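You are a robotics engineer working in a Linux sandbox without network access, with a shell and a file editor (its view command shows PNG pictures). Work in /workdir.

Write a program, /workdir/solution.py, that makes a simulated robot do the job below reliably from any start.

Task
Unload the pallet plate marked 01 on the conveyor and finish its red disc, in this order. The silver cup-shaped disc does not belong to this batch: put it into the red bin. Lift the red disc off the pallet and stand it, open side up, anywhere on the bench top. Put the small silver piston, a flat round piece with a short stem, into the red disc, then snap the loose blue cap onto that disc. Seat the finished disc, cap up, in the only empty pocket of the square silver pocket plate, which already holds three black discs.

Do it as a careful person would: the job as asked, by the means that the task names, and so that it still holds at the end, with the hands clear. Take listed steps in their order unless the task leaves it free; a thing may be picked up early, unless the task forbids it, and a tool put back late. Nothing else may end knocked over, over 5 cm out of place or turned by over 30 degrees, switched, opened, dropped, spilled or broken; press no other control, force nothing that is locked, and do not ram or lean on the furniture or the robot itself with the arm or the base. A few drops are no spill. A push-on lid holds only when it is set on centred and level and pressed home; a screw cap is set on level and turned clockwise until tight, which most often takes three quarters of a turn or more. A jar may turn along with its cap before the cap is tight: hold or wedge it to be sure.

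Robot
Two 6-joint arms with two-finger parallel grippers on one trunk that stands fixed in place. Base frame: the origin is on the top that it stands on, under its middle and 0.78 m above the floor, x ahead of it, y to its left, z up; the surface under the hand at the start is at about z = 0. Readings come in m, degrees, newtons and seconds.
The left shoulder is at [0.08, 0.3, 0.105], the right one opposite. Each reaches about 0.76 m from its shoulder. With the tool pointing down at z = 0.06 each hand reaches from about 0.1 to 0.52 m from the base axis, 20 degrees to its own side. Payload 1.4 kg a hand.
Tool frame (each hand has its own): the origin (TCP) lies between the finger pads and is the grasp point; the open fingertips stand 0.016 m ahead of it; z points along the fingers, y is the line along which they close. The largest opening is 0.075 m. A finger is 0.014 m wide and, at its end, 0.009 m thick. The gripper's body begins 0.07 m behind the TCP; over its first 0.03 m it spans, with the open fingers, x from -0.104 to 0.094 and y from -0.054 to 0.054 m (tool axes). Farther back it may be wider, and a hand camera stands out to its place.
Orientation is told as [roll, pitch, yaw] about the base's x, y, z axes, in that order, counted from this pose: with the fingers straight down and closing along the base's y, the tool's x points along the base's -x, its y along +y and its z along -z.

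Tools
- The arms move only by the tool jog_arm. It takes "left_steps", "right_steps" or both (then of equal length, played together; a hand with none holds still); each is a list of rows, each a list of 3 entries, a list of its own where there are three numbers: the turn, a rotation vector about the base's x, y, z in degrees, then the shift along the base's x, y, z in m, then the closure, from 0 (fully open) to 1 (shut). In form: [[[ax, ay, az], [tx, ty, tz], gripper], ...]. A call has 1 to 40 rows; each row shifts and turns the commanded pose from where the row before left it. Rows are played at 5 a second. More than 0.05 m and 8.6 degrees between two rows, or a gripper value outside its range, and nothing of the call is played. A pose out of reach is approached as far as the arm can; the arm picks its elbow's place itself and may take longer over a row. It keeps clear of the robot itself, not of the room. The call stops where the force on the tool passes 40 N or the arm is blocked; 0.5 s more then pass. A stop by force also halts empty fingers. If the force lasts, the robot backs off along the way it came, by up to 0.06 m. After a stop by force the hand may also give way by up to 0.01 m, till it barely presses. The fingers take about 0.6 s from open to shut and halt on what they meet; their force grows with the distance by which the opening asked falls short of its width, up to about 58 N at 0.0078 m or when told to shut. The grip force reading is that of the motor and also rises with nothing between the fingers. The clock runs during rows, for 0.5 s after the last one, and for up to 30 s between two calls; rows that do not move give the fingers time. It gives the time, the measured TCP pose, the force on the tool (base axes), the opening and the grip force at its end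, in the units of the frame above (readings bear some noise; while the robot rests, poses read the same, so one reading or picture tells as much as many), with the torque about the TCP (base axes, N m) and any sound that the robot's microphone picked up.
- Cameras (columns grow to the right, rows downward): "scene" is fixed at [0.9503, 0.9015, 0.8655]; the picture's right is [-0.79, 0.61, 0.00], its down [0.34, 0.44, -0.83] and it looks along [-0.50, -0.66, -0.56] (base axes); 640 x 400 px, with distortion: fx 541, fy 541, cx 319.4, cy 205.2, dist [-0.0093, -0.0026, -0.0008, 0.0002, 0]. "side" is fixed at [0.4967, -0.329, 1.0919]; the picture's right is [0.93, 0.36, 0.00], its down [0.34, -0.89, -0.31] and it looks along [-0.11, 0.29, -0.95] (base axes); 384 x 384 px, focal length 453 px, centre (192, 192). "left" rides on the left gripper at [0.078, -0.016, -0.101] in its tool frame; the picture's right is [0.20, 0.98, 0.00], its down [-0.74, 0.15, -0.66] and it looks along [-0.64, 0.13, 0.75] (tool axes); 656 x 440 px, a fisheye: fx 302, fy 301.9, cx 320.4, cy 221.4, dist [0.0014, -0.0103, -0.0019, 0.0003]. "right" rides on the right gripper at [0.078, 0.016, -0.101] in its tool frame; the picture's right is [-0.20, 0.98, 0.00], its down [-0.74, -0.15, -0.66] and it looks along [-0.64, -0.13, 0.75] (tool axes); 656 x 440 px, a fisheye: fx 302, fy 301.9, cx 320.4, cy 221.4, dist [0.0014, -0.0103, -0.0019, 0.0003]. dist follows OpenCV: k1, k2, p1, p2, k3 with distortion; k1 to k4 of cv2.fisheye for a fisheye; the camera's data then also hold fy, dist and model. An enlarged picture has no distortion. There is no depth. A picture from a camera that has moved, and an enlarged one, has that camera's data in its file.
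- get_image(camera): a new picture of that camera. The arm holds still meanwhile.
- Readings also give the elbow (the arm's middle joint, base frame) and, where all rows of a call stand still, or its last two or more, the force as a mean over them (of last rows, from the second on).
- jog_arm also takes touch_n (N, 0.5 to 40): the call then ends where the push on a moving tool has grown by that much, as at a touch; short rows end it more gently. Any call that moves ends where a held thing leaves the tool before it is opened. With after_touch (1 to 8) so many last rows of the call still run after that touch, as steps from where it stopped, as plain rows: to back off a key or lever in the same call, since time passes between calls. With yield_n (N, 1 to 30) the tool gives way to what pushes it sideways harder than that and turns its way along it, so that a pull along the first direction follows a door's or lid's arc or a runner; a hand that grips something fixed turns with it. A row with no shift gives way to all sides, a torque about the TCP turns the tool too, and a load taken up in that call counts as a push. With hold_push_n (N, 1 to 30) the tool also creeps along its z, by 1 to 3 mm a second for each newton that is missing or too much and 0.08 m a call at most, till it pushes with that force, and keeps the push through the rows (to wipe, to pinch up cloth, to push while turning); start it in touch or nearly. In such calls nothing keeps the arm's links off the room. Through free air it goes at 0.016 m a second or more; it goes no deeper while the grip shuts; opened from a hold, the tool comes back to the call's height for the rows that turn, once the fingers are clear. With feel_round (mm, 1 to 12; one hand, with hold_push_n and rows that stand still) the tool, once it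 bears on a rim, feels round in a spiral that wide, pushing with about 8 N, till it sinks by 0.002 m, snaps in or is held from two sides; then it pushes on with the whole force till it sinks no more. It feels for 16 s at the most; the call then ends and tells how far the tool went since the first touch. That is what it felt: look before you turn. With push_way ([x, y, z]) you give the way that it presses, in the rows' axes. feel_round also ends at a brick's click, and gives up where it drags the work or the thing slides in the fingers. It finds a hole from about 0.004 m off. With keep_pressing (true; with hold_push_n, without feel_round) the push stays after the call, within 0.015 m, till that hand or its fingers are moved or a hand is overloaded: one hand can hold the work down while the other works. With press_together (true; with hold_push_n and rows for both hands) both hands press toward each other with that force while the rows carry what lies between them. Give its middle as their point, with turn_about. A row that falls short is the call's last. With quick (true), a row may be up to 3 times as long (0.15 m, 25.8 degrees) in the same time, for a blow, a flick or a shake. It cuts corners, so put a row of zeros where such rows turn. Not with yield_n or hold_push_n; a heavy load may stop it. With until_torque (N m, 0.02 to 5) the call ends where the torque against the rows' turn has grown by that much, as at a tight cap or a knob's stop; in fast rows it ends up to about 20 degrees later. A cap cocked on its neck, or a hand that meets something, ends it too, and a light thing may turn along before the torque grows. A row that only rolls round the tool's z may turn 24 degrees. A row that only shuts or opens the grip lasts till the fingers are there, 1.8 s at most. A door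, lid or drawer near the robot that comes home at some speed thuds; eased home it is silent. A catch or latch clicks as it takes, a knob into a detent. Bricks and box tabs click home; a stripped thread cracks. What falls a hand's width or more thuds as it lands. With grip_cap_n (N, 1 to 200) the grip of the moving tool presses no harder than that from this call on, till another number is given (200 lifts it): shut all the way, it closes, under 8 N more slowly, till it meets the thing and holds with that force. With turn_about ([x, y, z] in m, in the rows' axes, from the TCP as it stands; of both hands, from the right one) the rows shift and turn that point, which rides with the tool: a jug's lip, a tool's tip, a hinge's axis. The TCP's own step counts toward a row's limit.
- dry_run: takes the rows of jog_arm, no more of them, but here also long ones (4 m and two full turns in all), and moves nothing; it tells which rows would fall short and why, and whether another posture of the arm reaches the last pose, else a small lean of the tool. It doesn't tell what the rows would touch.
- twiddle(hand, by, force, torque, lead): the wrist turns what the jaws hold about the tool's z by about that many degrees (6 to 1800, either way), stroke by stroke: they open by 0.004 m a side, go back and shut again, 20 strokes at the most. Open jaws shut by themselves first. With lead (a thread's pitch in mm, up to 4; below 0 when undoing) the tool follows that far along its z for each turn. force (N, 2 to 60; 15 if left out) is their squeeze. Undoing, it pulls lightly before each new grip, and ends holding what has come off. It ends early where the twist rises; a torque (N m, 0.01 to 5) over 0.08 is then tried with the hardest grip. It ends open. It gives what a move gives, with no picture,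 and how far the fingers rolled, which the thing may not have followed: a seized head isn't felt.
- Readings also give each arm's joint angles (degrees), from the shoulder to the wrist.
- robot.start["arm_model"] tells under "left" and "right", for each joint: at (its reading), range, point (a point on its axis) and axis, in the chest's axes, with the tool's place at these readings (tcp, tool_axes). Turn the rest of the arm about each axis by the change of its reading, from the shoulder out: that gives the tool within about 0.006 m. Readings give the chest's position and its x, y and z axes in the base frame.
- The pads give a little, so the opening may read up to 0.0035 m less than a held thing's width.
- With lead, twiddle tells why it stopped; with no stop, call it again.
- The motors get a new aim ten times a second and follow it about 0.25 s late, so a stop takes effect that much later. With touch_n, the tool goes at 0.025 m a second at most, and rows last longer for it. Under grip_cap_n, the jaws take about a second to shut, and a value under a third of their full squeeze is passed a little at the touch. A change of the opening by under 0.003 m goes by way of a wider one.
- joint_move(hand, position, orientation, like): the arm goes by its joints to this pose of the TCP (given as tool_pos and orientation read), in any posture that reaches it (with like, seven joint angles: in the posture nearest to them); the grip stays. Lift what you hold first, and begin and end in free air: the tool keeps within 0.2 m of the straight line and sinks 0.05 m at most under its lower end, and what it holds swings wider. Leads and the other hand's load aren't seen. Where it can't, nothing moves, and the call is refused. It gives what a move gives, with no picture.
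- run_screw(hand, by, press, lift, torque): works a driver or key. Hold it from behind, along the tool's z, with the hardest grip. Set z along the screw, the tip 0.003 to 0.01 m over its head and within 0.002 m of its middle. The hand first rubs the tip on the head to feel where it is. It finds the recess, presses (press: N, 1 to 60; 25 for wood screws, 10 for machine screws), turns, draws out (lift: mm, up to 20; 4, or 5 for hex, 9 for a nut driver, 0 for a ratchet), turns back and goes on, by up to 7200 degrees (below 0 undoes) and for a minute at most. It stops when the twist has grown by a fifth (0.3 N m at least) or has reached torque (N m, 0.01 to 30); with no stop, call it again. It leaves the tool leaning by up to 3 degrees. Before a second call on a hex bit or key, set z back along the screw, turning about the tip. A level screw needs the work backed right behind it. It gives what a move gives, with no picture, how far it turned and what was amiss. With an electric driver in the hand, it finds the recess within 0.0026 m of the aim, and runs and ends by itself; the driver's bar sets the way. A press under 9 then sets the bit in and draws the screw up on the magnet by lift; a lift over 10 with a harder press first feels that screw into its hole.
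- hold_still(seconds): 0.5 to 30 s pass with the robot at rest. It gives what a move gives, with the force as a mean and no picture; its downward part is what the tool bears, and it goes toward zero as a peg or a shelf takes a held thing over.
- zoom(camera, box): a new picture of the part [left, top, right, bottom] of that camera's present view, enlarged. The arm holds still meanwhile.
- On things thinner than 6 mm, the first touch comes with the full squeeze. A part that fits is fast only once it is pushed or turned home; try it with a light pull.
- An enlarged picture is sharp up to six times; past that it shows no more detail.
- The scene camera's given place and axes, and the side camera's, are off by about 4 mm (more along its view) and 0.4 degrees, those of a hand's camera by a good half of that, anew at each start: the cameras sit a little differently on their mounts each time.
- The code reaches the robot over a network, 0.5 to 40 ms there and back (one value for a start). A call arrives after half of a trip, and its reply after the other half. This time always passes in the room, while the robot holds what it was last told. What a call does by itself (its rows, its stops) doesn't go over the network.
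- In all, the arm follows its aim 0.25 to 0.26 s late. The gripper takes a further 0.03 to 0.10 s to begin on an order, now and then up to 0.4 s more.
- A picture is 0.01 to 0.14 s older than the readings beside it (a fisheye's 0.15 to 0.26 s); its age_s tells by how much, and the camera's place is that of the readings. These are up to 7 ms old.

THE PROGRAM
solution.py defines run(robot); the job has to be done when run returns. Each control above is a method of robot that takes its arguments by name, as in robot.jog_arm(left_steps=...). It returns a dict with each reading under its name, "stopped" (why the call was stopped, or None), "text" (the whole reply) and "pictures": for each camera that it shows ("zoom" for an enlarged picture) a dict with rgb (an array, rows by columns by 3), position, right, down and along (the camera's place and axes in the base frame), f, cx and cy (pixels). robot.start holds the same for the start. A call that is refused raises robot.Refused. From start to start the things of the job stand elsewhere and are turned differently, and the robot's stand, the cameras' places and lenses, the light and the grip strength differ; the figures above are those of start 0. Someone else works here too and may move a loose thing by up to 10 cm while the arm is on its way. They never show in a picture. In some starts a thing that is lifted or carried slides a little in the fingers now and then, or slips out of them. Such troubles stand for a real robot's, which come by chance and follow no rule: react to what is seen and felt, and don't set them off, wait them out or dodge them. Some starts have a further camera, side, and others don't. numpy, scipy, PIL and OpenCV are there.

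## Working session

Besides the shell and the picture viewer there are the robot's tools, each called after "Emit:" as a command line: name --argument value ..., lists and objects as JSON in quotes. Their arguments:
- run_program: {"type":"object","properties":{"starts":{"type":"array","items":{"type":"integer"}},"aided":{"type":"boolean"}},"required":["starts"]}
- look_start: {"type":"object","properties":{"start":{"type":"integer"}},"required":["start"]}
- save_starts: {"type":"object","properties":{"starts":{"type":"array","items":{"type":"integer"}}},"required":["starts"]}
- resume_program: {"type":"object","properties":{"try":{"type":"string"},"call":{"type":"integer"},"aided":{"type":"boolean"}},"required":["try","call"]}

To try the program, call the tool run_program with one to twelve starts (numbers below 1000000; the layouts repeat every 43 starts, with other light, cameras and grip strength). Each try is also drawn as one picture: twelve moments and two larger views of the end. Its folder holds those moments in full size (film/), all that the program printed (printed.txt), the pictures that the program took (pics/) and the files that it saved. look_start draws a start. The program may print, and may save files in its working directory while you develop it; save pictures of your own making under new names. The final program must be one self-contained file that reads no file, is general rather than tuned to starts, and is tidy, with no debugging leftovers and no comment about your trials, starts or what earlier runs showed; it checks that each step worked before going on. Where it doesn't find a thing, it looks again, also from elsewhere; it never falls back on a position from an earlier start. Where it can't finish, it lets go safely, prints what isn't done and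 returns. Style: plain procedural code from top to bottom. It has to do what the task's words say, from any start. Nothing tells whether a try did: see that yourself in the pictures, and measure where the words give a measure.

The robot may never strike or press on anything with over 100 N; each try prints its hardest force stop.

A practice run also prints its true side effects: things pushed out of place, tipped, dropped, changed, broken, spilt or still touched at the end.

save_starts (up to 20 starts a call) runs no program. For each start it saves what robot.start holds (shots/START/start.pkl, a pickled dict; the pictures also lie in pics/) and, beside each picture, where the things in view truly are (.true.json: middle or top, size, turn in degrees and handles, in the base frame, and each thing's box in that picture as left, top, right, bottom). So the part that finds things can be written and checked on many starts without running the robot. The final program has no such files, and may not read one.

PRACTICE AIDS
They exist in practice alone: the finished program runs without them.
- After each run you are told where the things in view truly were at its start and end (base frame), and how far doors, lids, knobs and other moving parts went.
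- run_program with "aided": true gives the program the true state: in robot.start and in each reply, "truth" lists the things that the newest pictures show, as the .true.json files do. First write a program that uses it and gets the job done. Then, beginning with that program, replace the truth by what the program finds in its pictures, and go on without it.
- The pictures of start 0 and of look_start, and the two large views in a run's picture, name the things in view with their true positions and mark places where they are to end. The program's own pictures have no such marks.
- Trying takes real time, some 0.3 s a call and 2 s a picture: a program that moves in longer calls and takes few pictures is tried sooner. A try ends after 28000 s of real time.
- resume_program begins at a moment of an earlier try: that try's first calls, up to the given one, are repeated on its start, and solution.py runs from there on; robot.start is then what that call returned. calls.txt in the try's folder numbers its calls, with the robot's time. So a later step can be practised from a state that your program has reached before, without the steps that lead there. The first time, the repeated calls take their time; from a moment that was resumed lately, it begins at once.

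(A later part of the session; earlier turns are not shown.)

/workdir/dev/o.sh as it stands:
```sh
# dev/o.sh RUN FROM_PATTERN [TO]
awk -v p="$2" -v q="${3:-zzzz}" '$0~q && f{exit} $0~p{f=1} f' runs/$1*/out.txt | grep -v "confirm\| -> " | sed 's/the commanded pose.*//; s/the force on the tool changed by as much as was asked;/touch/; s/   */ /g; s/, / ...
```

```bash
cd /workdir; ls; ls src dev runs; wc -l src/*; sh dev/o.sh 021_start4 "tip it" | head -150
```

```text
build.sh
dev
pics
runs
shots
solution.py
src
start0
tmp
dev:
cal.py
cal2.py
cat.py
kin.py
lay.py
mont.py
o.sh
off.py
ov.py
prof.py
see.py
sub.py
t1.py
t2.py
t3.py
t4.py
unwrap.py
vis.py
x1.py
x2.py
x3.py
x4.py
x5.py
x6.py
x7.py
x8.py
x9.py
xlib.py

runs:
004_start0
005_start23
005_start28
006_start28
007_start28
008_start28
009_start28
010_start28
011_start28
012_start28
013_start28
014_start28
015_start20
015_start27
015_start3
015_start36
015_start38
015_start9
016_start28
016_start9
017_start28
017_start9
018_start28
018_start9
019_start28
020_start28
020_start3
021_start14
021_start4

src:
dbg.py
p0_head.py
p1_move.py
p2_see.py
p3_spot.py
p4_plan.py
p5_find.py
p6_hand.py
p7_steps.py
p9_job.py
s1.py
   46 src/dbg.py
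   64 src/p0_head.py
  238 src/p1_move.py
  290 src/p2_see.py
  123 src/p3_spot.py
  166 src/p4_plan.py
  141 src/p5_find.py
  179 src/p6_hand.py
  220 src/p7_steps.py
   48 src/p9_job.py
   12 src/s1.py
 1527 total
38 ===== tip it
39 turn left 45 -25
42 fit l red disc 0.992 [221.6,-3.8,-1.7] ax [0.3,-0.3] d [2.2,-17.5,-1.7] err [-10,-1,-2] 0
45 fit l red disc 0.977 [220.1,-5.8,0.1] ax [0.1,0.2] d [-2.1,-0.4,0.4] err [-12,-3,0] 0
48 gripped red disc 0.038 [11.6,-0.0,23.5]
52 # stopped in row 4 (left hand): the held thing left the tool; 
53 ===== recover
55 plan left 10 [0] 0.078 
58 fit l red disc 0.738 [210.2,62.5,-0.7] ax [0.5,-0.8] d [-2.4,4.1,6.0] err [-11,2,-1] 180
59 plan left 10 [0] 0.088 
59 found True
59 TRUE [('disc',[0.221,0.061,0.013],180)]
59 ===== tip it
60 turn left 45 -25
63 fit l red disc 0.78 [211.9,59.3,-0.7] ax [0.1,0.2] d [3.5,-16.1,-0.7] err [-9,-2,-1] 180
66 fit l red disc 0.629 [210.2,57.9,0.3] ax [0.1,-0.0] d [-2.2,-0.8,0.5] err [-11,-3,0] 180
69 ===== recover
71 plan left 10 [0] 0.069 
74 fit l red disc 0.773 [209.1,62.3,-1.0] ax [0.2,-0.5] d [-1.3,5.0,4.7] err [-12,1,-1] 180
75 plan left 15 [0] 0.143 
75 found True
75 TRUE [('disc',[0.221,0.061,0.013],180)]
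75 ===== tip it
76 turn right 45 -25
80 fit r red disc 0.78 [216.8,72.9,2.6] ax [-0.9,-1.7] d [-2.7,5.2,-2.4] err [-4,12,3] 180
83 fit r red disc 0.788 [214.1,68.1,0.4] ax [-0.3,-0.8] d [0.2,-0.4,0.4] err [-7,7,0] 180
86 gripped red disc 0.038 [14.9,-0.0,25.4]
91 ===== recover
92 plan right 15 [0] 0.086 
95 fit r red disc 1.0 [413.3,-154.5,-4.5] ax [0.5,0.6] d [1.9,0.5,-2.1] err [2,1,-5] 0
96 plan right 15 [0] 0.077 
96 found True
96 TRUE [('disc',[0.411,-0.156,0.013],0)]
96 real 301.302 cpu 23.28
```

```bash
cd /workdir; cat src/p0_head.py src/p1_move.py src/dbg.py
```

```text
"""Unload pallet 01, finish its red disc and seat it in the pocket plate.

The arms' readings are off by some degrees, so every thing is measured with the
camera of the hand that is about to handle it, and every sighting of an upright
thing also refines that arm's joint offsets. Lengths are in m unless a name or a
table says mm.
"""
from types import SimpleNamespace

import cv2
import numpy as np
from scipy import ndimage
from scipy.optimize import least_squares, minimize
from scipy.spatial.transform import Rotation

MM = 1e-3
UP = np.array([0.0, 0.0, 1.0])
FLAT = np.array([1.0, 1.0, 0.0])
STILL = np.zeros(3)
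HANDS = ("left", "right")
OUTWARD = {"left": 1, "right": -1}
FULL_OPENING = 0.075
TURNING_JOINTS = [0, 1, 3, 4, 5, 6]
OFFSET_SPREAD = np.array([0.6, 1.2, 1.2, 2.0, 2.0, 1.5])

LENS_ANGLE = 1.07
# Cuts through a finger, generous enough to mask it in pictures: z, front x, back x, thickness (mm).
FINGER_COVER = [(18, -8, 9, 5), (-12, -32, 9, 11), (-60, -80, 10, 30), (-70, -106, 10, 36)]

CELL = 0.004
CELLS = np.stack(np.meshgrid(np.arange(-0.1, 0.8, CELL), np.arange(-0.9, 0.9, CELL), [0.0], indexing="ij"), -1)[:, :, 0]

PALLET_SEAT = 0.149
PLATE_TOP, POCKET_FLOOR, POCKET_PITCH = 0.015, 0.008, 0.066
BIN_PROFILE, BIN_HALF_WIDTH = [(-0.075, 0), (-0.075, 0.05), (0, 0.05), (0.075, 0.025), (0.075, 0)], 0.05
SEAT_PITCH = 0.126

GRIP_POINT = np.array([0.0, 0.0, 0.011])
# Cuts through a finger: z, front x, thickness (mm).
FINGER_CUTS = [(16, -6, 9), (4, -17, 10), (-12, -31, 11), (-24, -41, 15), (-36, -52, 20), (-48, -70, 25), (-58, -106, 30)]
# The rest of the hand, camera and wrist: x, z, half width (mm).
BODY_CUTS = [(-106, -68, 52), (-106, -92, 52), (-50, -68, 52), (10, -68, 52), (10, -92, 52), (-100, -110, 30),
             (-73, -150, 30), (-130, -170, 30), (45, -100, 25), (77, -110, 34), (92, -94, 34), (104, -110, 34)]
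# The pallet and the conveyor, from the middle of the pallet's near seats: (ahead, left, up) from and to.
CONVEYOR_BOXES = [((-0.028, -0.09, 0.135), (0.09, 0.09, 0.154)), ((-0.012, -0.14, 0.085), (0.09, 1.0, 0.145))]
LOW_CLUTTER, TALL_CLUTTER = 0.055, 0.09
HOVER = 0.105

# How each part is taken: its width, the opening to come in with, the fingertips' height over its foot,
# the height of what they feel for first (if anything), the grip force, and its foot's height over the seat it goes to.
DISC_GRIP = SimpleNamespace(width=0.04, opening=0.062, tips=0.011, feel=None, force=25, over=0)
PISTON_GRIP = SimpleNamespace(width=0.0074, opening=0.02, tips=0.0075, feel=0.006, force=25, over=0.02)
CAP_GRIP = SimpleNamespace(width=0.04, opening=0.056, tips=0.002, feel=0.0, force=15, over=0.021)

# Round a thing's own place, so much of what the pictures show as not bare is no obstacle.
CLEARED = {"piston": 0.021, "cap": 0.028, "bin": 0.06, "pocket": 0.06, "red disc": 0.045, "covered disc": 0.045,
           "finished disc": 0.045, "silver disc": 0.045}
LEAST_FIT = {"piston": 0.6, "pocket": 0.6, "silver disc": 0.6, "silver disc on the pallet": 0.6}
ALL_TILTS, SMALL_TILTS = range(5, 56, 5), range(5, 26, 5)
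MOST_RISK = 1.5
TIPPING = 20
TRIES = 3
# Bearings of the left and the right hand, for each look round.
SWEEPS = [(-55, -30), (-10, 25), (25, 60), (-35, -5), (-80, -65), (55, 85)]


# ---------------------------------------------------------------- geometry

def unit(v):
    return v / np.maximum(np.linalg.norm(v, axis=-1, keepdims=True), 1e-12)


def rotation(vector):
    return cv2.Rodrigues(np.asarray(vector, float))[0]


def turn_between(start, end):
    """The rotation vector that takes the axes start to the axes end."""
    return Rotation.from_matrix(end @ start.T).as_rotvec()


def tool_axes(yaw, tilt, roll=0.0):
    """Axes of a hand that faces yaw, its fingers tilted forward from straight down."""
    turn = Rotation.from_euler("xyz", [roll, -tilt, yaw], degrees=True)
    return turn.as_matrix() @ np.diag([-1.0, 1.0, -1.0])


def heading(yaw):
    return np.array([np.cos(np.radians(yaw)), np.sin(np.radians(yaw)), 0.0])


def bearing(vector):
    return np.degrees(np.arctan2(vector[1], vector[0]))


def apart(a, b):
    """Level distance between two places."""
    return np.linalg.norm((np.asarray(a) - b) * FLAT, axis=-1)


def lean(axis):
    """Degrees between an axis and the vertical."""
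    return np.degrees(np.arccos(np.clip(axis[2], -1, 1)))


def across(axis):
    """Two directions square to an axis and to each other."""
    first = unit(np.cross(axis, np.eye(3)[np.abs(axis).argmin()]))
    return first, np.cross(axis, first)


# -------------------------------------------------------------- kinematics

def arm_base(job, hand):
    return np.array(job.arms[hand]["point"][0]) * FLAT


def forward(job, hand, joints):
    """The TCP's place and axes at these joint angles, and each joint's point and axis."""
    arm = job.arms[hand]
    turn, shift, points, axes = np.eye(3), job.chest.copy(), [], []
    for i in TURNING_JOINTS:
        axis, point = unit(np.array(arm["axis"][i])), np.array(arm["point"][i])
        points.append(turn @ point + shift)
        axes.append(turn @ axis)
        step = rotation(axis * np.radians(joints[i] - arm["at"][i]))
        shift = shift + turn @ (point - step @ point)
        turn = turn @ step
    return turn @ arm["tcp"] + shift, turn @ np.array(arm["tool_axes"]).T, np.array(points), np.array(axes)


def inverse(job, hand, pos, axes):
    """The joint angles that give this pose, near enough, and the degrees they keep from their limits."""
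    arm, base = job.arms[hand], arm_base(job, hand)
    points, hinge, finger = np.array(arm["point"]), np.array(arm["axis"][6]), axes[:, 2]
    points[5] = points[6] + hinge * ((points[5] - points[6]) @ hinge)
    wrist = pos + axes @ arm["tool_axes"] @ (points[5] - arm["tcp"]) - job.chest - base
    out, side = heading(bearing(wrist)), heading(bearing(wrist) + 90)
    # In the arm's plane, as complex numbers whose angle grows downward.
    shoulder, upper, fore, last = np.diff([base, *points[[1, 3, 4, 5]]], axis=0) @ (heading(-arm["at"][0]) - 1j * UP)
    dip = np.angle(finger @ (out - 1j * UP))
    target = wrist @ (out - 1j * UP) - shoulder - abs(last) * np.exp(1j * dip)
    bend = np.arccos(np.clip((abs(target) ** 2 - abs(upper) ** 2 - abs(fore) ** 2) / (2 * abs(upper * fore)), -1, 1))
    lift = np.angle(target / (abs(upper) + abs(fore) * np.exp(1j * bend)))
    pitches = np.degrees([lift, bend, dip - lift - bend] - np.angle([upper, fore / upper, last / fore]))
    knuckle = unit(np.cross(finger, side))
    joints = np.array(arm["at"]) * [0, 1, 0, 1, 1, 0, 0] + [0, 0, 0, 0, 0, 90, 0]
    joints[[1, 3, 4]] += pitches
    joints[[0, 5, 6]] += OUTWARD[hand] * np.array([-bearing(wrist), np.degrees(np.arcsin(finger @ side)),
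                                                   bearing(np.array([np.cross(knuckle, finger), -knuckle]) @ axes[:, 1])])
    low, high = np.array(arm["range"]).T + job.offset[hand]
    return joints, min(np.minimum(joints - low, high - joints)[TURNING_JOINTS].min(), np.degrees(bend) - 8)


def corrected(job, hand, joints, pos, axes, sign=1):
    """Where a frame that rides on the hand truly is, given where it is read; with sign -1, the other way round."""
    old_pos, old_axes = forward(job, hand, joints)[:2]
    new_pos, new_axes = forward(job, hand, joints + sign * job.offset[hand])[:2]
    turn = new_axes @ old_axes.T
    return new_pos + turn @ (pos - old_pos), turn @ axes


def read_pose(readings, hand):
    roll, pitch, yaw = readings[hand + "_orientation"]
    return np.array(readings[hand + "_tool_pos"]), tool_axes(yaw, -pitch, roll)


def joint_angles(job, hand):
    return np.array(job.readings[hand + "_joint angles"])


def pose(job, hand):
    return corrected(job, hand, joint_angles(job, hand), *read_pose(job.readings, hand))


def opening(job, hand):
    return job.readings[hand + "_gripper_width"]


# ------------------------------------------------------------------ motion

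def play(job, rows, **options):
    """Play the (turn, shift) rows of each hand, with the closure that it was last given."""
    count = max(len(some) for some in rows.values())
    steps = {hand + "_steps": [[np.degrees(turn).tolist(), np.asarray(shift).tolist(), job.closure[hand]]
                               for turn, shift in some + [(STILL, STILL)] * (count - len(some))]
             for hand, some in rows.items()}
    for first in range(0, count, 40):
        reply = job.robot.jog_arm(**{key: some[first:first + 40] for key, some in steps.items()}, **options)
        job.readings.update(reply)
        job.snapped |= "snap" in reply["text"]
        if reply["stopped"]:
            break
    return reply


def shift(job, hand, by, turn=STILL, step=0.02, **options):
    """Move in a straight line from where the hand stands."""
    count = int(max(1, np.ceil(np.linalg.norm(by) / step), np.ceil(np.degrees(np.linalg.norm(turn)) / 4)))
    return play(job, {hand: [(turn / count, by / count)] * count + [(STILL, STILL)]}, **options)


def as_read(job, hand, pos, axes):
    """What the readings will be when the hand truly is at this pose."""
    return corrected(job, hand, inverse(job, hand, pos, axes)[0], pos, axes, sign=-1)


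def swing_rows(job, hand, pos, axes, step, start=None):
    """Rows that take a hand to a pose, in an arc round its arm's base."""
    base = arm_base(job, hand)
    start_pos, start_axes = as_read(job, hand, *start) if start else read_pose(job.readings, hand)
    end_pos, end_axes = as_read(job, hand, pos, axes)
    swing = UP * np.radians(bearing(end_pos - base) - bearing(start_pos - base))
    stretch = rotation(-swing) @ (end_pos - base) - (start_pos - base)
    twist = turn_between(start_axes, rotation(-swing) @ end_axes)
    length = np.hypot(np.linalg.norm(stretch), abs(swing[2]) * max(apart(start_pos, base), apart(end_pos, base)))
    count = int(max(length / step, np.degrees(abs(swing[2]) + np.linalg.norm(twist)) / 7)) + 1
    path = [(rotation(swing * t) @ (start_pos - base + stretch * t), rotation(swing * t) @ rotation(twist * t))
            for t in np.linspace(0, 1, count + 1)]
    return [(turn_between(a[1], b[1]), b[0] - a[0]) for a, b in zip(path, path[1:])]


def move(job, hand, pos, axes, step=0.03, **options):
    return play(job, {hand: swing_rows(job, hand, pos, axes, step) + [(STILL, STILL)]}, **options)


def settle(job, hand, pos, axes, tolerance=0.001):
    """Move to a pose and work off what the soft joints leave over."""
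    move(job, hand, pos, axes, step=0.01)
    for _ in range(5):
        at, facing = pose(job, hand)
        if np.linalg.norm((pos - at) * [1, 1, 0.5]) < tolerance:
            break
        shift(job, hand, 0.65 * (pos - at), 0.5 * turn_between(facing, axes))


def lower(job, hand, by, force=4, step=0.001, clear=0.0):
    """Go straight down until the hand touches something, and tell whether it did.

    The joints' friction can feel like a touch, so a stop on the stretch that should be clear is tried again.
    """
    start, axes = pose(job, hand)
    for more in (0, 1):
        stopped = move(job, hand, start - by * UP, axes, step=step, touch_n=force + more)["stopped"]
        if not stopped or start[2] - pose(job, hand)[0][2] > clear:
            break
    return bool(stopped)


def raise_by(job, hand, by, step=0.006):
    pos, axes = pose(job, hand)
    move(job, hand, pos + by * UP, axes, step=step)


def set_opening(job, hand, width):
    """Give the fingers a new aim; they go there with the hand's next rows."""
    job.closure[hand] = float(np.clip(1 - width / FULL_OPENING, 0, 1))


def station(job, hand, yaw, reach=0.22, height=0.2, tilt=14):
    """A raised pose near the arm's base, facing outward."""
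    return arm_base(job, hand) + reach * heading(yaw) + height * UP, tool_axes(yaw, tilt)


def squeeze(job, hand, width, **options):
    """Open or shut the fingers where they are."""
    set_opening(job, hand, width)
    play(job, {hand: [(STILL, STILL)] * 5}, **options)


def drawn_in(job, hand, pos, axes):
    """A pose near this one from which the arm can swing round clear of everything; loads are carried low."""
    base = arm_base(job, hand)
    height = 0.12 if job.held and job.held.hand == hand else np.clip(pos[2], 0.12, 0.24)
    return base + (pos - base) * FLAT * min(1, 0.28 / apart(pos, base)) + height * UP, axes


def route_rows(job, hand, pos, axes):
    """Rows from where a hand hovers to a raised pose; a long way leads past the arm's base."""
    here = pose(job, hand)
    route = [(pos, axes)]
    if apart(here[0], pos) > 0.16:
        route = [drawn_in(job, hand, *here), drawn_in(job, hand, pos, axes)] + route
    return sum((swing_rows(job, hand, *end, 0.03, start) for start, end in zip([None] + route, route)), []) + [(STILL, STILL)]


def parking(job, hand):
    return station(job, hand, 40 * OUTWARD[hand])


def park(job, hand):
    if np.linalg.norm(pose(job, hand)[0] - parking(job, hand)[0]) > 0.04:
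        play(job, {hand: route_rows(job, hand, *parking(job, hand))})


def travel(job, hand, pos, axes):
    """Take a hand to a raised pose, with the other one out of its way."""
    job.busy = hand
    park(job, "left" if hand == "right" else "right")
    play(job, {hand: route_rows(job, hand, pos, axes)})
    if np.linalg.norm(pose(job, hand)[0] - pos) > 0.006:
        move(job, hand, pos, axes)


# ---- dev only
import pickle as _pk, time as _time
class _Log:
    def __init__(s,robot): s.r=robot; s.L=[('start',{},_strip(robot.start))]; s.Refused=robot.Refused; s.start=robot.start; s.truth={}; s.note(robot.start)
    def note(s,r):
        for t in r.get('truth') or []:
            s.truth.setdefault(t['name'],[]).append((len(s.L)-1,t))
    def __getattr__(s,n):
        def f(**k):
            t0=_time.time(); r=getattr(s.r,n)(**k); s.L.append((n,k,dict(_strip(r),real=_time.time()-t0))); s.note(r)
            ex=[l for l in (r.get('text') or '').split('\n') if l and not l.startswith(('left_','right_','chest','time_s','left joints','right joints'))] if n not in('zoom','get_image') else []
            if ex and "every row is in reach" not in ex[0]: say('      #',' | '.join(ex)[:260])
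            return r
        return f
def _strip(r):
    r=dict(r)
    if r.get('pictures'): r['pictures']={c:{k:v for k,v in p.items() if k!='rgb'} for c,p in r['pictures'].items()}
    return r
_RB=[None]; _EX=[]
def say(*a):
    a=[np.round(x*1e3,1).tolist() if isinstance(x,np.ndarray) else round(float(x),3) if isinstance(x,(float,np.floating)) else x for x in a]
    print(len(_RB[0].L)-1 if _RB[0] else 0,*a,file=open('out.txt','a'))
def keep(tag,**k): _EX.append((len(_RB[0].L)-1,tag,k))
_run=run
def run(robot):
    rb=_RB[0]=_Log(robot); t=_time.time(); c=_time.process_time()
    try: _run(rb)
    finally:
        say('real',_time.time()-t,'cpu',_time.process_time()-c); _pk.dump((rb.L,_EX),open('log.pkl','wb'))
def _near(name,foot):
    key={'finished':'disc','tipped':'disc','covered':'disc','seated':'disc','red':'disc','silver':'disc','pocket':'silver plate second pocket'}.get(name.split()[0],name); best=None
    L=_RB[0].truth.get(key,[]); L=[t for c,t in L if c==L[-1][0]]
    for t in L:
        p=np.array(t.get('centre',t.get('top')))*1.0
        if 'foot_top_z' in t: p[2]=t['foot_top_z'][0]
        if best is None or np.linalg.norm(p-foot)<np.linalg.norm(best[0]-foot): best=(p,t.get('tilt'))
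    return best
def show(view,tag,s,guess,name=None):
    name=name or tag; b=_near(name,s.foot); name=tag if tag in SHAPES else name
    say('   fit',view.hand[0],tag,s.fit,s.foot,'ax',np.degrees(s.axis[:2]).round(1).tolist(),'d',s.foot-guess,*(['err',np.round((s.foot-b[0])*1e3).astype(int).tolist(),b[1]] if b else []))
    keep('fit',name=name,label=tag,fit=s.fit,px=outline(view,SHAPES[name].edges,s.foot,s.axis)[0],guess=(guess-view.eye)@view.axes,foot=(s.foot-view.eye)@view.axes,axis=s.axis@view.axes,up=UP@view.axes,usable=np.packbits(view.usable))
def tru(*names):
    r=_RB[0].L[-1][2].get('truth') or []
    say('   TRUE',[(t['name'],t['centre'],t['tilt']) for t in r if t['name'] in names and t['centre'][2]<.1 and not(t['name']=='disc' and t['size'][2]<.024)])
```

```bash
cd /workdir; cat src/p2_see.py src/p3_spot.py
```

```text
# ---------------------------------------------------------------- pictures

def project(view, points):
    """Pixels at which a view shows these places."""
    x, y, z = np.moveaxis((points - view.eye) @ view.axes, -1, 0)
    if view.fisheye is None:
        scale = 1 / np.maximum(z, 1e-3)
    else:
        radius = np.hypot(x, y) + 1e-12
        angle = np.arctan2(radius, z)
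        scale = angle * np.polyval(view.fisheye, angle * angle) / radius
    return np.stack([x * scale, y * scale], -1) * view.focal + view.centre


def rays(view, pixels):
    """Directions in which a wide view's pixels look."""
    flat = (pixels - view.centre) / view.focal
    radius = np.linalg.norm(flat, axis=-1, keepdims=True)
    angle = radius
    for _ in range(3):
        angle = radius / np.polyval(view.fisheye, angle * angle)
    return np.concatenate([unit(flat) * np.sin(angle), np.cos(angle)], -1) @ view.axes.T


def look_up(image, pixels):
    """The image's values at the nearest pixels; those outside get the border's."""
    index = np.clip(np.rint(pixels).astype(int), 0, [image.shape[1] - 1, image.shape[0] - 1])
    return image[index[..., 1], index[..., 0]]


def channels(rgb, blur):
    """Brightness, redness and blueness on a log scale, so that steps do not depend on the light."""
    log = np.log(cv2.GaussianBlur(rgb.astype(np.float32), (0, 0), blur) + 12)
    return np.dstack([log.mean(2), log[..., 0] - log[..., 1], log[..., 2] - log[..., 1]])


def slopes_of(rgb, blur):
    image = channels(rgb, blur)
    return np.stack([cv2.Sobel(image, -1, 1, 0), cv2.Sobel(image, -1, 0, 1)], 2) / 4


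def hide(view, points):
    """Mark what lies behind the hull of these places as not to be used."""
    hull = cv2.convexHull(np.clip(project(view, points), -3000, 3000).astype(np.int32))
    cv2.fillConvexPoly(view.usable, hull, 0)


def drum(foot, axis, radius, low, high):
    """Points on the two rims of a cylinder, whose sizes are in mm."""
    first, second = across(axis)
    angles = np.linspace(0, 2 * np.pi, 24)[:, None]
    ring = radius * (np.cos(angles) * first + np.sin(angles) * second)
    return foot + MM * np.vstack([ring + low * axis, ring + high * axis])


def hide_held(job, view):
    held, shape = job.held, SHAPES[job.held.name]
    foot, axis = view.tool_pos + view.tool_axes @ held.foot, view.tool_axes @ held.axis
    hide(view, drum(foot, axis, shape.radius + 1, 0, 8 if held.name == "piston" else shape.height))


def redness(view, foot, radii, heights, angles):
    """How red a view shows places round an upright axis: radii and heights in mm, angles from the far side."""
    beyond = bearing(foot - view.eye)
    points = [foot + MM * (r * heading(beyond + angle) + z * UP) for r in radii for z in heights for angle in angles]
    return np.median(look_up(channels(view.rgb, 1.5)[..., 1], project(view, np.array(points))))


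def camera_pose(picture):
    axes = Rotation.from_matrix(np.array([picture["right"], picture["down"], picture["along"]]).T)
    return np.array(picture["position"]), axes.as_matrix()


def place_view(job, view):
    """Set a view's camera and hand to where they were, by the latest joint offsets."""
    view.eye, view.axes = corrected(job, view.hand, view.joints, *view.read)
    mount_pos, mount_axes = job.mount[view.hand]
    view.tool_axes = view.axes @ mount_axes.T
    view.tool_pos = view.eye - view.tool_axes @ mount_pos
    return view


def make_view(job, hand, picture):
    view = SimpleNamespace(
        hand=hand, rgb=picture["rgb"], joints=joint_angles(job, hand), read=camera_pose(picture),
        focal=np.array([picture["f"], picture.get("fy", picture["f"])]), centre=np.array([picture["cx"], picture["cy"]]),
        fisheye=np.r_[1, picture["dist"]][::-1] if picture.get("model") == "fisheye" else None)
    place_view(job, view)
    view.usable = np.pad(np.ones(np.subtract(view.rgb.shape[:2], 6), np.uint8), 3)
    if view.fisheye is not None:
        rows, columns = np.indices(view.usable.shape)
        view.usable[np.hypot(columns - view.centre[0], rows - view.centre[1]) > LENS_ANGLE * view.focal[0]] = 0
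    half = opening(job, hand) / MM / 2
    for side in (1, -1):
        for pair in zip(FINGER_COVER, FINGER_COVER[1:]):
            corners = [[x, side * (half + y), z] for z, front, back, thick in pair for x in (front, back) for y in (-1, thick)]
            hide(view, view.tool_pos + MM * np.array(corners) @ view.tool_axes.T)
    hide(view, view.tool_pos + MM * np.array([[x, y, -68] for x in (-106, 0) for y in range(-50, 51, 20)]) @ view.tool_axes.T)
    return view


def wide_view(job, hand):
    view = make_view(job, hand, job.robot.get_image(camera=hand)["pictures"][hand])
    if job.held and job.held.hand == hand:
        hide_held(job, view)
    view.slopes = slopes_of(view.rgb, 1.1)
    view.bare = bare_bench(view)
    view.colour = channels(view.rgb, 1.0)
    view.colour -= np.median(view.colour[(view.bare if view.bare.any() else view.usable) > 0], 0)
    job.views.append(view)
    return view


def close_view(job, hand, middle, radius):
    """An enlarged picture of the ball of this radius round middle; None where the camera does not see it."""
    lens = job.lens[hand]
    pos, axes = pose(job, hand)
    lens.eye, lens.axes = pos + axes @ job.mount[hand][0], axes @ job.mount[hand][1]
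    pixel, size = project(lens, middle), np.array(lens.rgb.shape[1::-1])
    if not look_up(np.pad(np.ones(size[::-1] - 8), 4), pixel):
        return None
    half = np.clip(radius * lens.focal[0] / np.linalg.norm(middle - lens.eye), 45, 150)
    pixel = np.clip(pixel, half, size - half)
    box = [int(edge) for edge in np.r_[pixel - half, pixel + half]]
    return make_view(job, hand, job.robot.zoom(camera=hand, box=box)["pictures"]["zoom"])


def bare_bench(view):
    """Which pixels of a wide view show empty bench: those of large smooth patches."""
    edges = np.linalg.norm(view.slopes, axis=(2, 3)) > 0.05
    count, specks, stats, _ = cv2.connectedComponentsWithStats(edges.astype(np.uint8))
    edges &= (stats[:, cv2.CC_STAT_AREA] > 25)[specks]
    smooth = cv2.erode((~edges & (view.usable > 0)).astype(np.uint8), np.ones((5, 5)))
    count, patches = cv2.connectedComponents(smooth, connectivity=4)
    near = CELLS[apart(CELLS, view.eye) < 2 * view.eye[2]]
    areas = np.bincount(look_up(patches, project(view, near)), minlength=count) * CELL ** 2
    areas[0] = 0
    return cv2.dilate((areas >= max(1e-3, min(0.03, areas.max())))[patches].astype(np.uint8), np.ones((7, 7))) & view.usable


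# ------------------------------------------------------------ round things

def round_shape(radius, height, level, arcs, sides=()):
    """Edge points of a turned part, in mm from the middle of its foot, which stands at level (m).

    An arc is (radius, height, from, to, rounding, step), its angles counted from the side that
    faces the camera; a side is (radius, from, to, step). step is how the picture's channels
    change across that edge, going outward.
    """
    rows = [(r, z, np.radians(angle), 0, rounding, *step) for r, z, first, last, rounding, step in arcs
            for angle in np.linspace(first, last, max(4, int((last - first) * r / 80)))]
    rows += [(r, z, 0, side, 0, *step) for r, low, high, step in sides
             for side in (1, -1) for z in np.arange(low, high, 1.5)]
    return SimpleNamespace(radius=radius, height=height, level=level, edges=np.array(rows))


def plain_cylinder(height):
    return round_shape(20, height, 0, [(19, 1, -80, 80, 1, ANY), (19, height - 1, 100, 260, 1, ANY), (19.6, height - 0.4, -70, 70, 0, ANY)],
                       [(19.95, 3, height - 2, ANY)])


ANY, RED, BLUE, DARK, LIGHT = (0, 0, 0), (0, -1, 0), (0, 0.7, -0.7), (1, 0, 0), (-1, 0, 0)
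RED_FOOT, RED_WALL = (19, 1, -80, 80, 1, RED), (19.95, 3, 23, RED)
CAP_TOP = [(19, 28, 100, 260, 1, BLUE), (19.95, 25.1, -70, 70, 0, BLUE)]
RED_TOP = [(19, 24, 100, 260, 1, RED), (16, 24, -70, 70, -1, DARK)]
SILVER_TOP = [(19, 24, 95, 265, 1, ANY), (16, 24, -70, 70, -1, ANY)]
SHAPES = {
    "red disc": round_shape(20, 25, 0, [RED_FOOT] + RED_TOP, [RED_WALL]),
    "red disc on the pallet": round_shape(20, 25, PALLET_SEAT, RED_TOP, [(19.95, 7, 23, RED)]),
    "finished disc": round_shape(20, 29, 0, [RED_FOOT] + CAP_TOP, [RED_WALL]),
    "seated disc": round_shape(20, 29, POCKET_FLOOR, CAP_TOP, [(19.95, 10, 23, RED)]),
    "covered disc": round_shape(20, 29, 0, [RED_FOOT], [(19.95, 3, 20, RED)]),
    "silver disc": plain_cylinder(25),
    "tipped silver disc": plain_cylinder(25),
    "tipped red disc": plain_cylinder(25),
    "tipped finished disc": plain_cylinder(29),
    "silver disc on the pallet": round_shape(20, 25, PALLET_SEAT, SILVER_TOP + [(22, 4, -80, 80, 0, ANY)], [(19.95, 7, 23, ANY)]),
    "cap": round_shape(20, 8, 0, [(19.95, 4.2, -80, 80, 0, BLUE), (19, 7, 100, 260, 1, BLUE)]),
    "piston": round_shape(15, 16, 0, [(13.75, 3.1, -90, 90, 1, DARK), (14.45, 3.8, -70, 70, 0, LIGHT),
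                                      (13.45, 5.1, 110, 250, 1, ANY)], [(3.7, 8, 15, ANY)]),
    "pocket": round_shape(22, 7, POCKET_FLOOR, [(22, 7, -180, 176, 0, ANY)]),
}


def outline(view, edges, foot, axis):
    """Pixels of a shape's edge points, and their outward normals, for one foot or for many."""
    radius, height, angle, side, rounding = edges[:, :5].T[..., None]
    foot = foot[..., None, :]
    toward = view.eye - foot - ((view.eye - foot) @ axis)[..., None] * axis
    angle = angle + side * np.arccos(np.minimum(1, MM * radius / np.linalg.norm(toward, axis=-1, keepdims=True)))
    toward = unit(toward)
    sideways = np.cross(axis, toward)
    cos, sin = np.cos(angle), np.sin(angle)
    points = foot + MM * (height * axis + radius * (cos * toward + sin * sideways))
    tangents = np.where(side, side * axis, cos * sideways - sin * toward)
    points += MM * rounding * unit(np.cross(tangents, view.eye - points))
    pixels = project(view, points)
    return pixels, unit(project(view, points + 1e-4 * tangents) - pixels)[..., ::-1] * [-1, 1]


def response(steps, wanted):
    """How strongly steps in the channels go the way that is wanted; any way counts where none is."""
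    return np.where(wanted.any(-1), (steps * wanted).sum(-1), np.linalg.norm(steps, axis=-1))


def scan(view, slopes, edges, feet, axis):
    """How well a shape's outline lies on the picture's edges, for each of many places."""
    scores = []
    for some in np.array_split(feet, len(feet) // 2000 + 1):
        pixels, normals = outline(view, edges, some, axis)
        slope, normals = look_up(slopes, pixels), normals[..., None]
        over = response(slope[..., 0, :] * normals[..., 0, :] + slope[..., 1, :] * normals[..., 1, :], edges[:, 5:])
        along = np.linalg.norm(slope[..., 0, :] * normals[..., 1, :] - slope[..., 1, :] * normals[..., 0, :], axis=-1)
        worth = over / (np.abs(over) + 0.05) - 0.6 * along / (along + 0.05)
        scores.append((worth * look_up(view.usable, pixels)).mean(1))
    return np.concatenate(scores)


def rough_foot(view, shape, guess, axis, reach, depth):
    """The place near guess at which the shape's outline best meets the picture's edges."""
    sight = guess + MM * shape.edges[0, 1] * axis - view.eye
    scale = pixels_per_mm(view, guess)
    step = max(0.7, reach / 20)
    offsets = np.arange(-reach, reach + step, step)
    offsets = np.array([(a, b) for a in offsets for b in offsets if np.hypot(a, b) <= reach]) @ across(unit(sight)) * MM
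    feet = np.vstack([guess + (sight + offsets) * stretch - sight for stretch in np.arange(1 - depth, 1.001 + depth, 0.03)])
    slopes = slopes_of(view.rgb, max(0.9, 0.8 * step * scale)) * max(1, 0.9 * step * scale)
    return feet[scan(view, slopes, shape.edges[::2], feet, axis).argmax()]


def pixels_per_mm(view, place):
    spans = project(view, place + MM * np.array(across(unit(place - view.eye)))) - project(view, place)
    return np.sqrt(abs(np.linalg.det(spans)))


def locate(view, name, guess, axis=UP, reach=12, depth=0.06, give=4.0):
    """Fit a shape to an enlarged view, starting within reach (mm) of guess and about give degrees of axis.

    It returns the foot, the axis, and as fit the share of the outline that lies on edges.
    """
    shape, scale = SHAPES[name], pixels_per_mm(view, guess)
    image, leans = channels(view.rgb, max(0.6, 0.12 * scale)), np.radians(across(axis))
    state = np.r_[rough_foot(view, shape, guess, axis, reach, depth) / MM, 0, 0]
    step = max(0.25, 0.05 * scale)
    width = max(2, round(0.2 * scale / step))

    def draw(state):
        return outline(view, shape.edges, state[:3] * MM, unit(axis + state[3:] @ leans))

    for span in (1.5, 1.0, 0.7, 0.5):
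        pixels, normals = draw(state)
        count = int(max(span * scale, 1.5) / step) + width
        offsets = np.arange(-count, count + 1) * step
        lines = pixels[:, None] + offsets[:, None] * normals[:, None]
        profiles = np.mean([cv2.remap(image, (lines + aside * scale * normals[:, None, ::-1] * [1, -1]).astype(np.float32),
                                      None, cv2.INTER_LINEAR) for aside in (-0.3, 0, 0.3)], 0)
        steps = response(profiles[:, 2 * width:] - profiles[:, :-2 * width], shape.edges[:, None, 5:])
        best, strength, shown = steps.argmax(1), steps.max(1), look_up(view.usable, pixels) > 0
        good = shown & (best > 0) & (best < steps.shape[1] - 1) & (strength > 0.03)
        if good.sum() < 12:
            return SimpleNamespace(foot=guess, axis=axis, fit=0.0)
        found = pixels + offsets[best + width, None] * normals
        weights = np.sqrt(strength[good] / (strength[good] + 0.05))
        solution = least_squares(
            lambda x: np.r_[((draw(x)[0] - found) * normals).sum(1)[good] * weights / scale, 0.3 * x[3:] / give],
            state, loss="soft_l1" if span > 1.2 else "cauchy", f_scale=span / 3, x_scale=[1, 1, 1, give, give], max_nfev=15)
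        state = solution.x
    close = np.abs(solution.fun[:-2] / weights) < max(0.3, 0.6 / scale)
    return SimpleNamespace(foot=state[:3] * MM, axis=unit(axis + state[3:] @ leans),
                           fit=close.sum() / max(shown.sum(), 0.6 * len(shown)))


def calibrate(job, view, sighting, height, axis_noise):
    """Refine the arm's joint offsets by a thing known to stand upright at this height, and move the sighting along."""
    hand = view.hand
    seen_foot, seen_axis = (sighting.foot - view.eye) @ view.axes, sighting.axis @ view.axes
    points, hinges = forward(job, hand, view.joints + job.offset[hand])[2:]
    slopes = np.radians(np.vstack([np.cross(hinges, UP).T[:2], np.cross(hinges, sighting.foot - points).T[2:]]))
    doubt = job.doubt[hand] + np.diag((0.15 * OFFSET_SPREAD) ** 2)
    noise = np.diag([np.radians(axis_noise), np.radians(axis_noise), 0.006 * np.linalg.norm(seen_foot)]) ** 2
    gain = doubt @ slopes.T @ np.linalg.inv(slopes @ doubt @ slopes.T + noise)
    job.offset[hand][TURNING_JOINTS] -= gain @ np.r_[sighting.axis[:2], sighting.foot[2] - height]
    job.doubt[hand] = doubt - gain @ slopes @ doubt
    for earlier in job.views + [view]:
        place_view(job, earlier)
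    sighting.foot, sighting.axis = view.eye + view.axes @ seen_foot, view.axes @ seen_axis


# ------------------------------------------- first sightings in a wide view

def ring(radius, count=24):
    return radius * np.array([heading(yaw) for yaw in np.arange(count) * 360 / count])


def on_level(view, wanted, height, reach=0.6):
    """Where every other one of the wanted pixels meets the level at this height."""
    looks = rays(view, 2 * np.argwhere((wanted & (view.usable > 0))[::2, ::2])[:, ::-1])
    drop = view.eye[2] - height
    looks = looks[looks[:, 2] < -abs(drop) / reach]
    return view.eye - looks * drop / looks[:, 2:]


def peaks(places, scores, least):
    """The best few places that lie apart, each after its score."""
    found, scores = [], scores.copy()
    while len(found) < 3 and len(scores) and scores.max() > least:
        found.append((scores.max(), places[scores.argmax()]))
        scores[apart(places, found[-1][1]) < 0.04] = -1
    return found


def coloured_places(view, wanted, shape, height):
    """Feet of the coloured patches whose size puts them near this height."""
    count, patches, stats, middles = cv2.connectedComponentsWithStats((wanted & (view.usable > 0)).astype(np.uint8))
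    found = []
    for (_, _, wide, tall, area), middle in zip(stats[1:], middles[1:]):
        look = rays(view, middle)
        if area < 120 or area < 0.45 * wide * tall or look[2] > -0.1:
            continue
        angle = np.arccos(look @ view.axes[:, 2])
        face = np.pi * shape.radius ** 2 * -look[2] + 1.6 * shape.radius * shape.height * np.hypot(*look[:2])
        distance = MM * view.focal[0] * np.sqrt(face / (area * np.sinc(angle / np.pi)))
        foot = view.eye + distance * look - MM * shape.height / 2 * UP
        if abs(foot[2] - height) < 0.02 + 0.08 * distance and distance < 0.65:
            found.append((1 - abs(foot[2] - height) / 0.05, foot))
        elif height == 0 and 0.7 < (view.eye[2] - foot[2]) / view.eye[2] < 1.45 and view.eye[2] < -0.55 * look[2]:
            found.append((0.0, (view.eye - look * (view.eye[2] - MM * shape.height / 2) / look[2]) * FLAT))
    return found


def grey_places(view, radius, height):
    """Feet of small round things without colour that stand mostly clear on the bench."""
    middles = on_level(view, (view.bare == 0) & (np.abs(view.colour[..., 1:]).max(2) < 0.25), MM * height)
    clear = look_up(view.bare, project(view, middles[:, None] + ring(MM * (1.2 * radius + 9)))).mean(1)
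    filled = 1 - look_up(view.bare, project(view, middles[:, None] + ring(MM * 0.6 * radius, 8))).mean(1)
    shades = look_up(view.colour, project(view, middles[:, None] + ring(MM * 0.7 * radius, 8)))
    likely = (clear > 0.35) & (filled > 0.7) & (np.median(shades[..., 0], 1) > -0.8) & (np.abs(shades[..., 1:]).max((1, 2)) < 0.35)
    rim = round_shape(radius, 0, 0, [(radius, 0, -180, 172, 0, ANY)]).edges[::2]
    scores = scan(view, view.slopes, rim, middles[likely], UP) + 0.3 * clear[likely]
    return peaks(middles[likely] * FLAT, scores, 0.5)


def pocket_places(view):
    """Floors of the round pockets that make a square with three dark discs."""
    dark = cv2.blur(((view.colour[..., 0] < -0.9) | (view.colour[..., 2] - view.colour[..., 1] > 0.7)).astype(np.float32), (11, 11))
    rims = on_level(view, (dark < 0.3) & (np.abs(view.colour[..., 1]) < 0.25)
                    & (ndimage.minimum_filter(view.bare, 45) == 0), PLATE_TOP)
    beside = look_up(dark, project(view, rims[:, None] + ring(POCKET_PITCH) + 0.012 * UP))
    opposite = look_up(dark, project(view, rims[:, None] + ring(POCKET_PITCH * 2 ** 0.5) + 0.012 * UP))
    square = np.minimum(opposite, np.minimum(np.roll(beside, 3, 1), np.roll(beside, -3, 1))).max(1)
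    likely = (square > 0.4) & (beside.mean(1) < 0.45)
    floors = rims[likely] * FLAT + POCKET_FLOOR * UP
    return peaks(floors, scan(view, view.slopes, SHAPES["pocket"].edges[::4], floors, UP) + 0.2 * square[likely], 0.5)


def bin_places(view):
    """Middles of the bin's floor that make its silhouette cover a brick-red patch."""
    brick = (view.colour[..., 1] > 0.3) & (np.abs(view.colour[..., 2] + 0.14) < 0.17) & (view.usable > 0)
    count, patches, stats, middles = cv2.connectedComponentsWithStats(
        cv2.morphologyEx(brick.astype(np.uint8), cv2.MORPH_CLOSE, np.ones((5, 5))))
    corners = np.array([[x, y, z] for x, z in BIN_PROFILE for y in (-BIN_HALF_WIDTH, 0, BIN_HALF_WIDTH)])
    usable, found = view.usable[::2, ::2] > 0, []
    for label in np.flatnonzero(stats[1:, cv2.CC_STAT_AREA] > 900) + 1:
        look, patch = rays(view, middles[label]), patches[::2, ::2] == label
        if look[2] > -0.3:
            continue

        def misfit(state):
            hull = project(view, state * FLAT + corners @ rotation(UP * state[2] * 10).T) / 2
            cover = np.zeros(patch.shape, np.uint8)
            cv2.fillConvexPoly(cover, cv2.convexHull(np.clip(8 * hull, -9999, 9999).astype(np.int32)), 1, shift=3)
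            cover = (cover > 0) & usable
            return -(cover & patch).sum() / (cover | patch).sum()

        start = (view.eye - look * (view.eye[2] - 0.025) / look[2]) * FLAT
        starts = [start + UP * yaw / 10 for yaw in np.arange(6) * np.pi / 3]
        best = min((minimize(misfit, state, method="Nelder-Mead", options=dict(
            initial_simplex=state + 0.025 * np.eye(4)[:, 1:], xatol=1e-3, fatol=5e-3)) for state in starts), key=lambda fit: fit.fun)
        if best.fun < -0.6:
            found.append((-best.fun, best.x * FLAT))
    return found


def silver_places(view, red):
    """Feet of grey cups that stand one seat's pitch from the red disc on its pallet."""
    feet = red + np.vstack([ring(SEAT_PITCH + more, 400) for more in (-0.002, 0, 0.002)])
    return peaks(feet, scan(view, view.slopes, SHAPES["silver disc on the pallet"].edges, feet, UP), 0.1)


def places(job, view, name):
    """Where a wide view seems to show the thing, as (score, foot), the likeliest first."""
    shape = SHAPES.get(name)
    if name == "bin":
        found = bin_places(view)
    elif name == "pocket":
        found = pocket_places(view)
    elif name == "piston":
        found = grey_places(view, 14.5, 3)
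    elif name == "silver disc":
        found = grey_places(view, 22, 12)
    elif name == "silver disc on the pallet":
        found = silver_places(view, job.places["red disc on the pallet"])
    elif name == "cap":
        found = coloured_places(view, view.colour[..., 2] - view.colour[..., 1] > 0.3, shape, 0)
    else:
        wanted = (view.colour[..., 1] > 0.5) & (view.colour[..., 2] > 0.03)
        if name in ("covered disc", "finished disc"):
            blue = cv2.dilate((view.colour[..., 2] - view.colour[..., 1] > 0.3).astype(np.uint8), np.ones((3, 3))) > 0
            wanted = ndimage.binary_propagation(wanted, mask=wanted | blue)
        found = coloured_places(view, wanted, shape, shape.level)
    return sorted(found, key=lambda entry: -entry[0])
```

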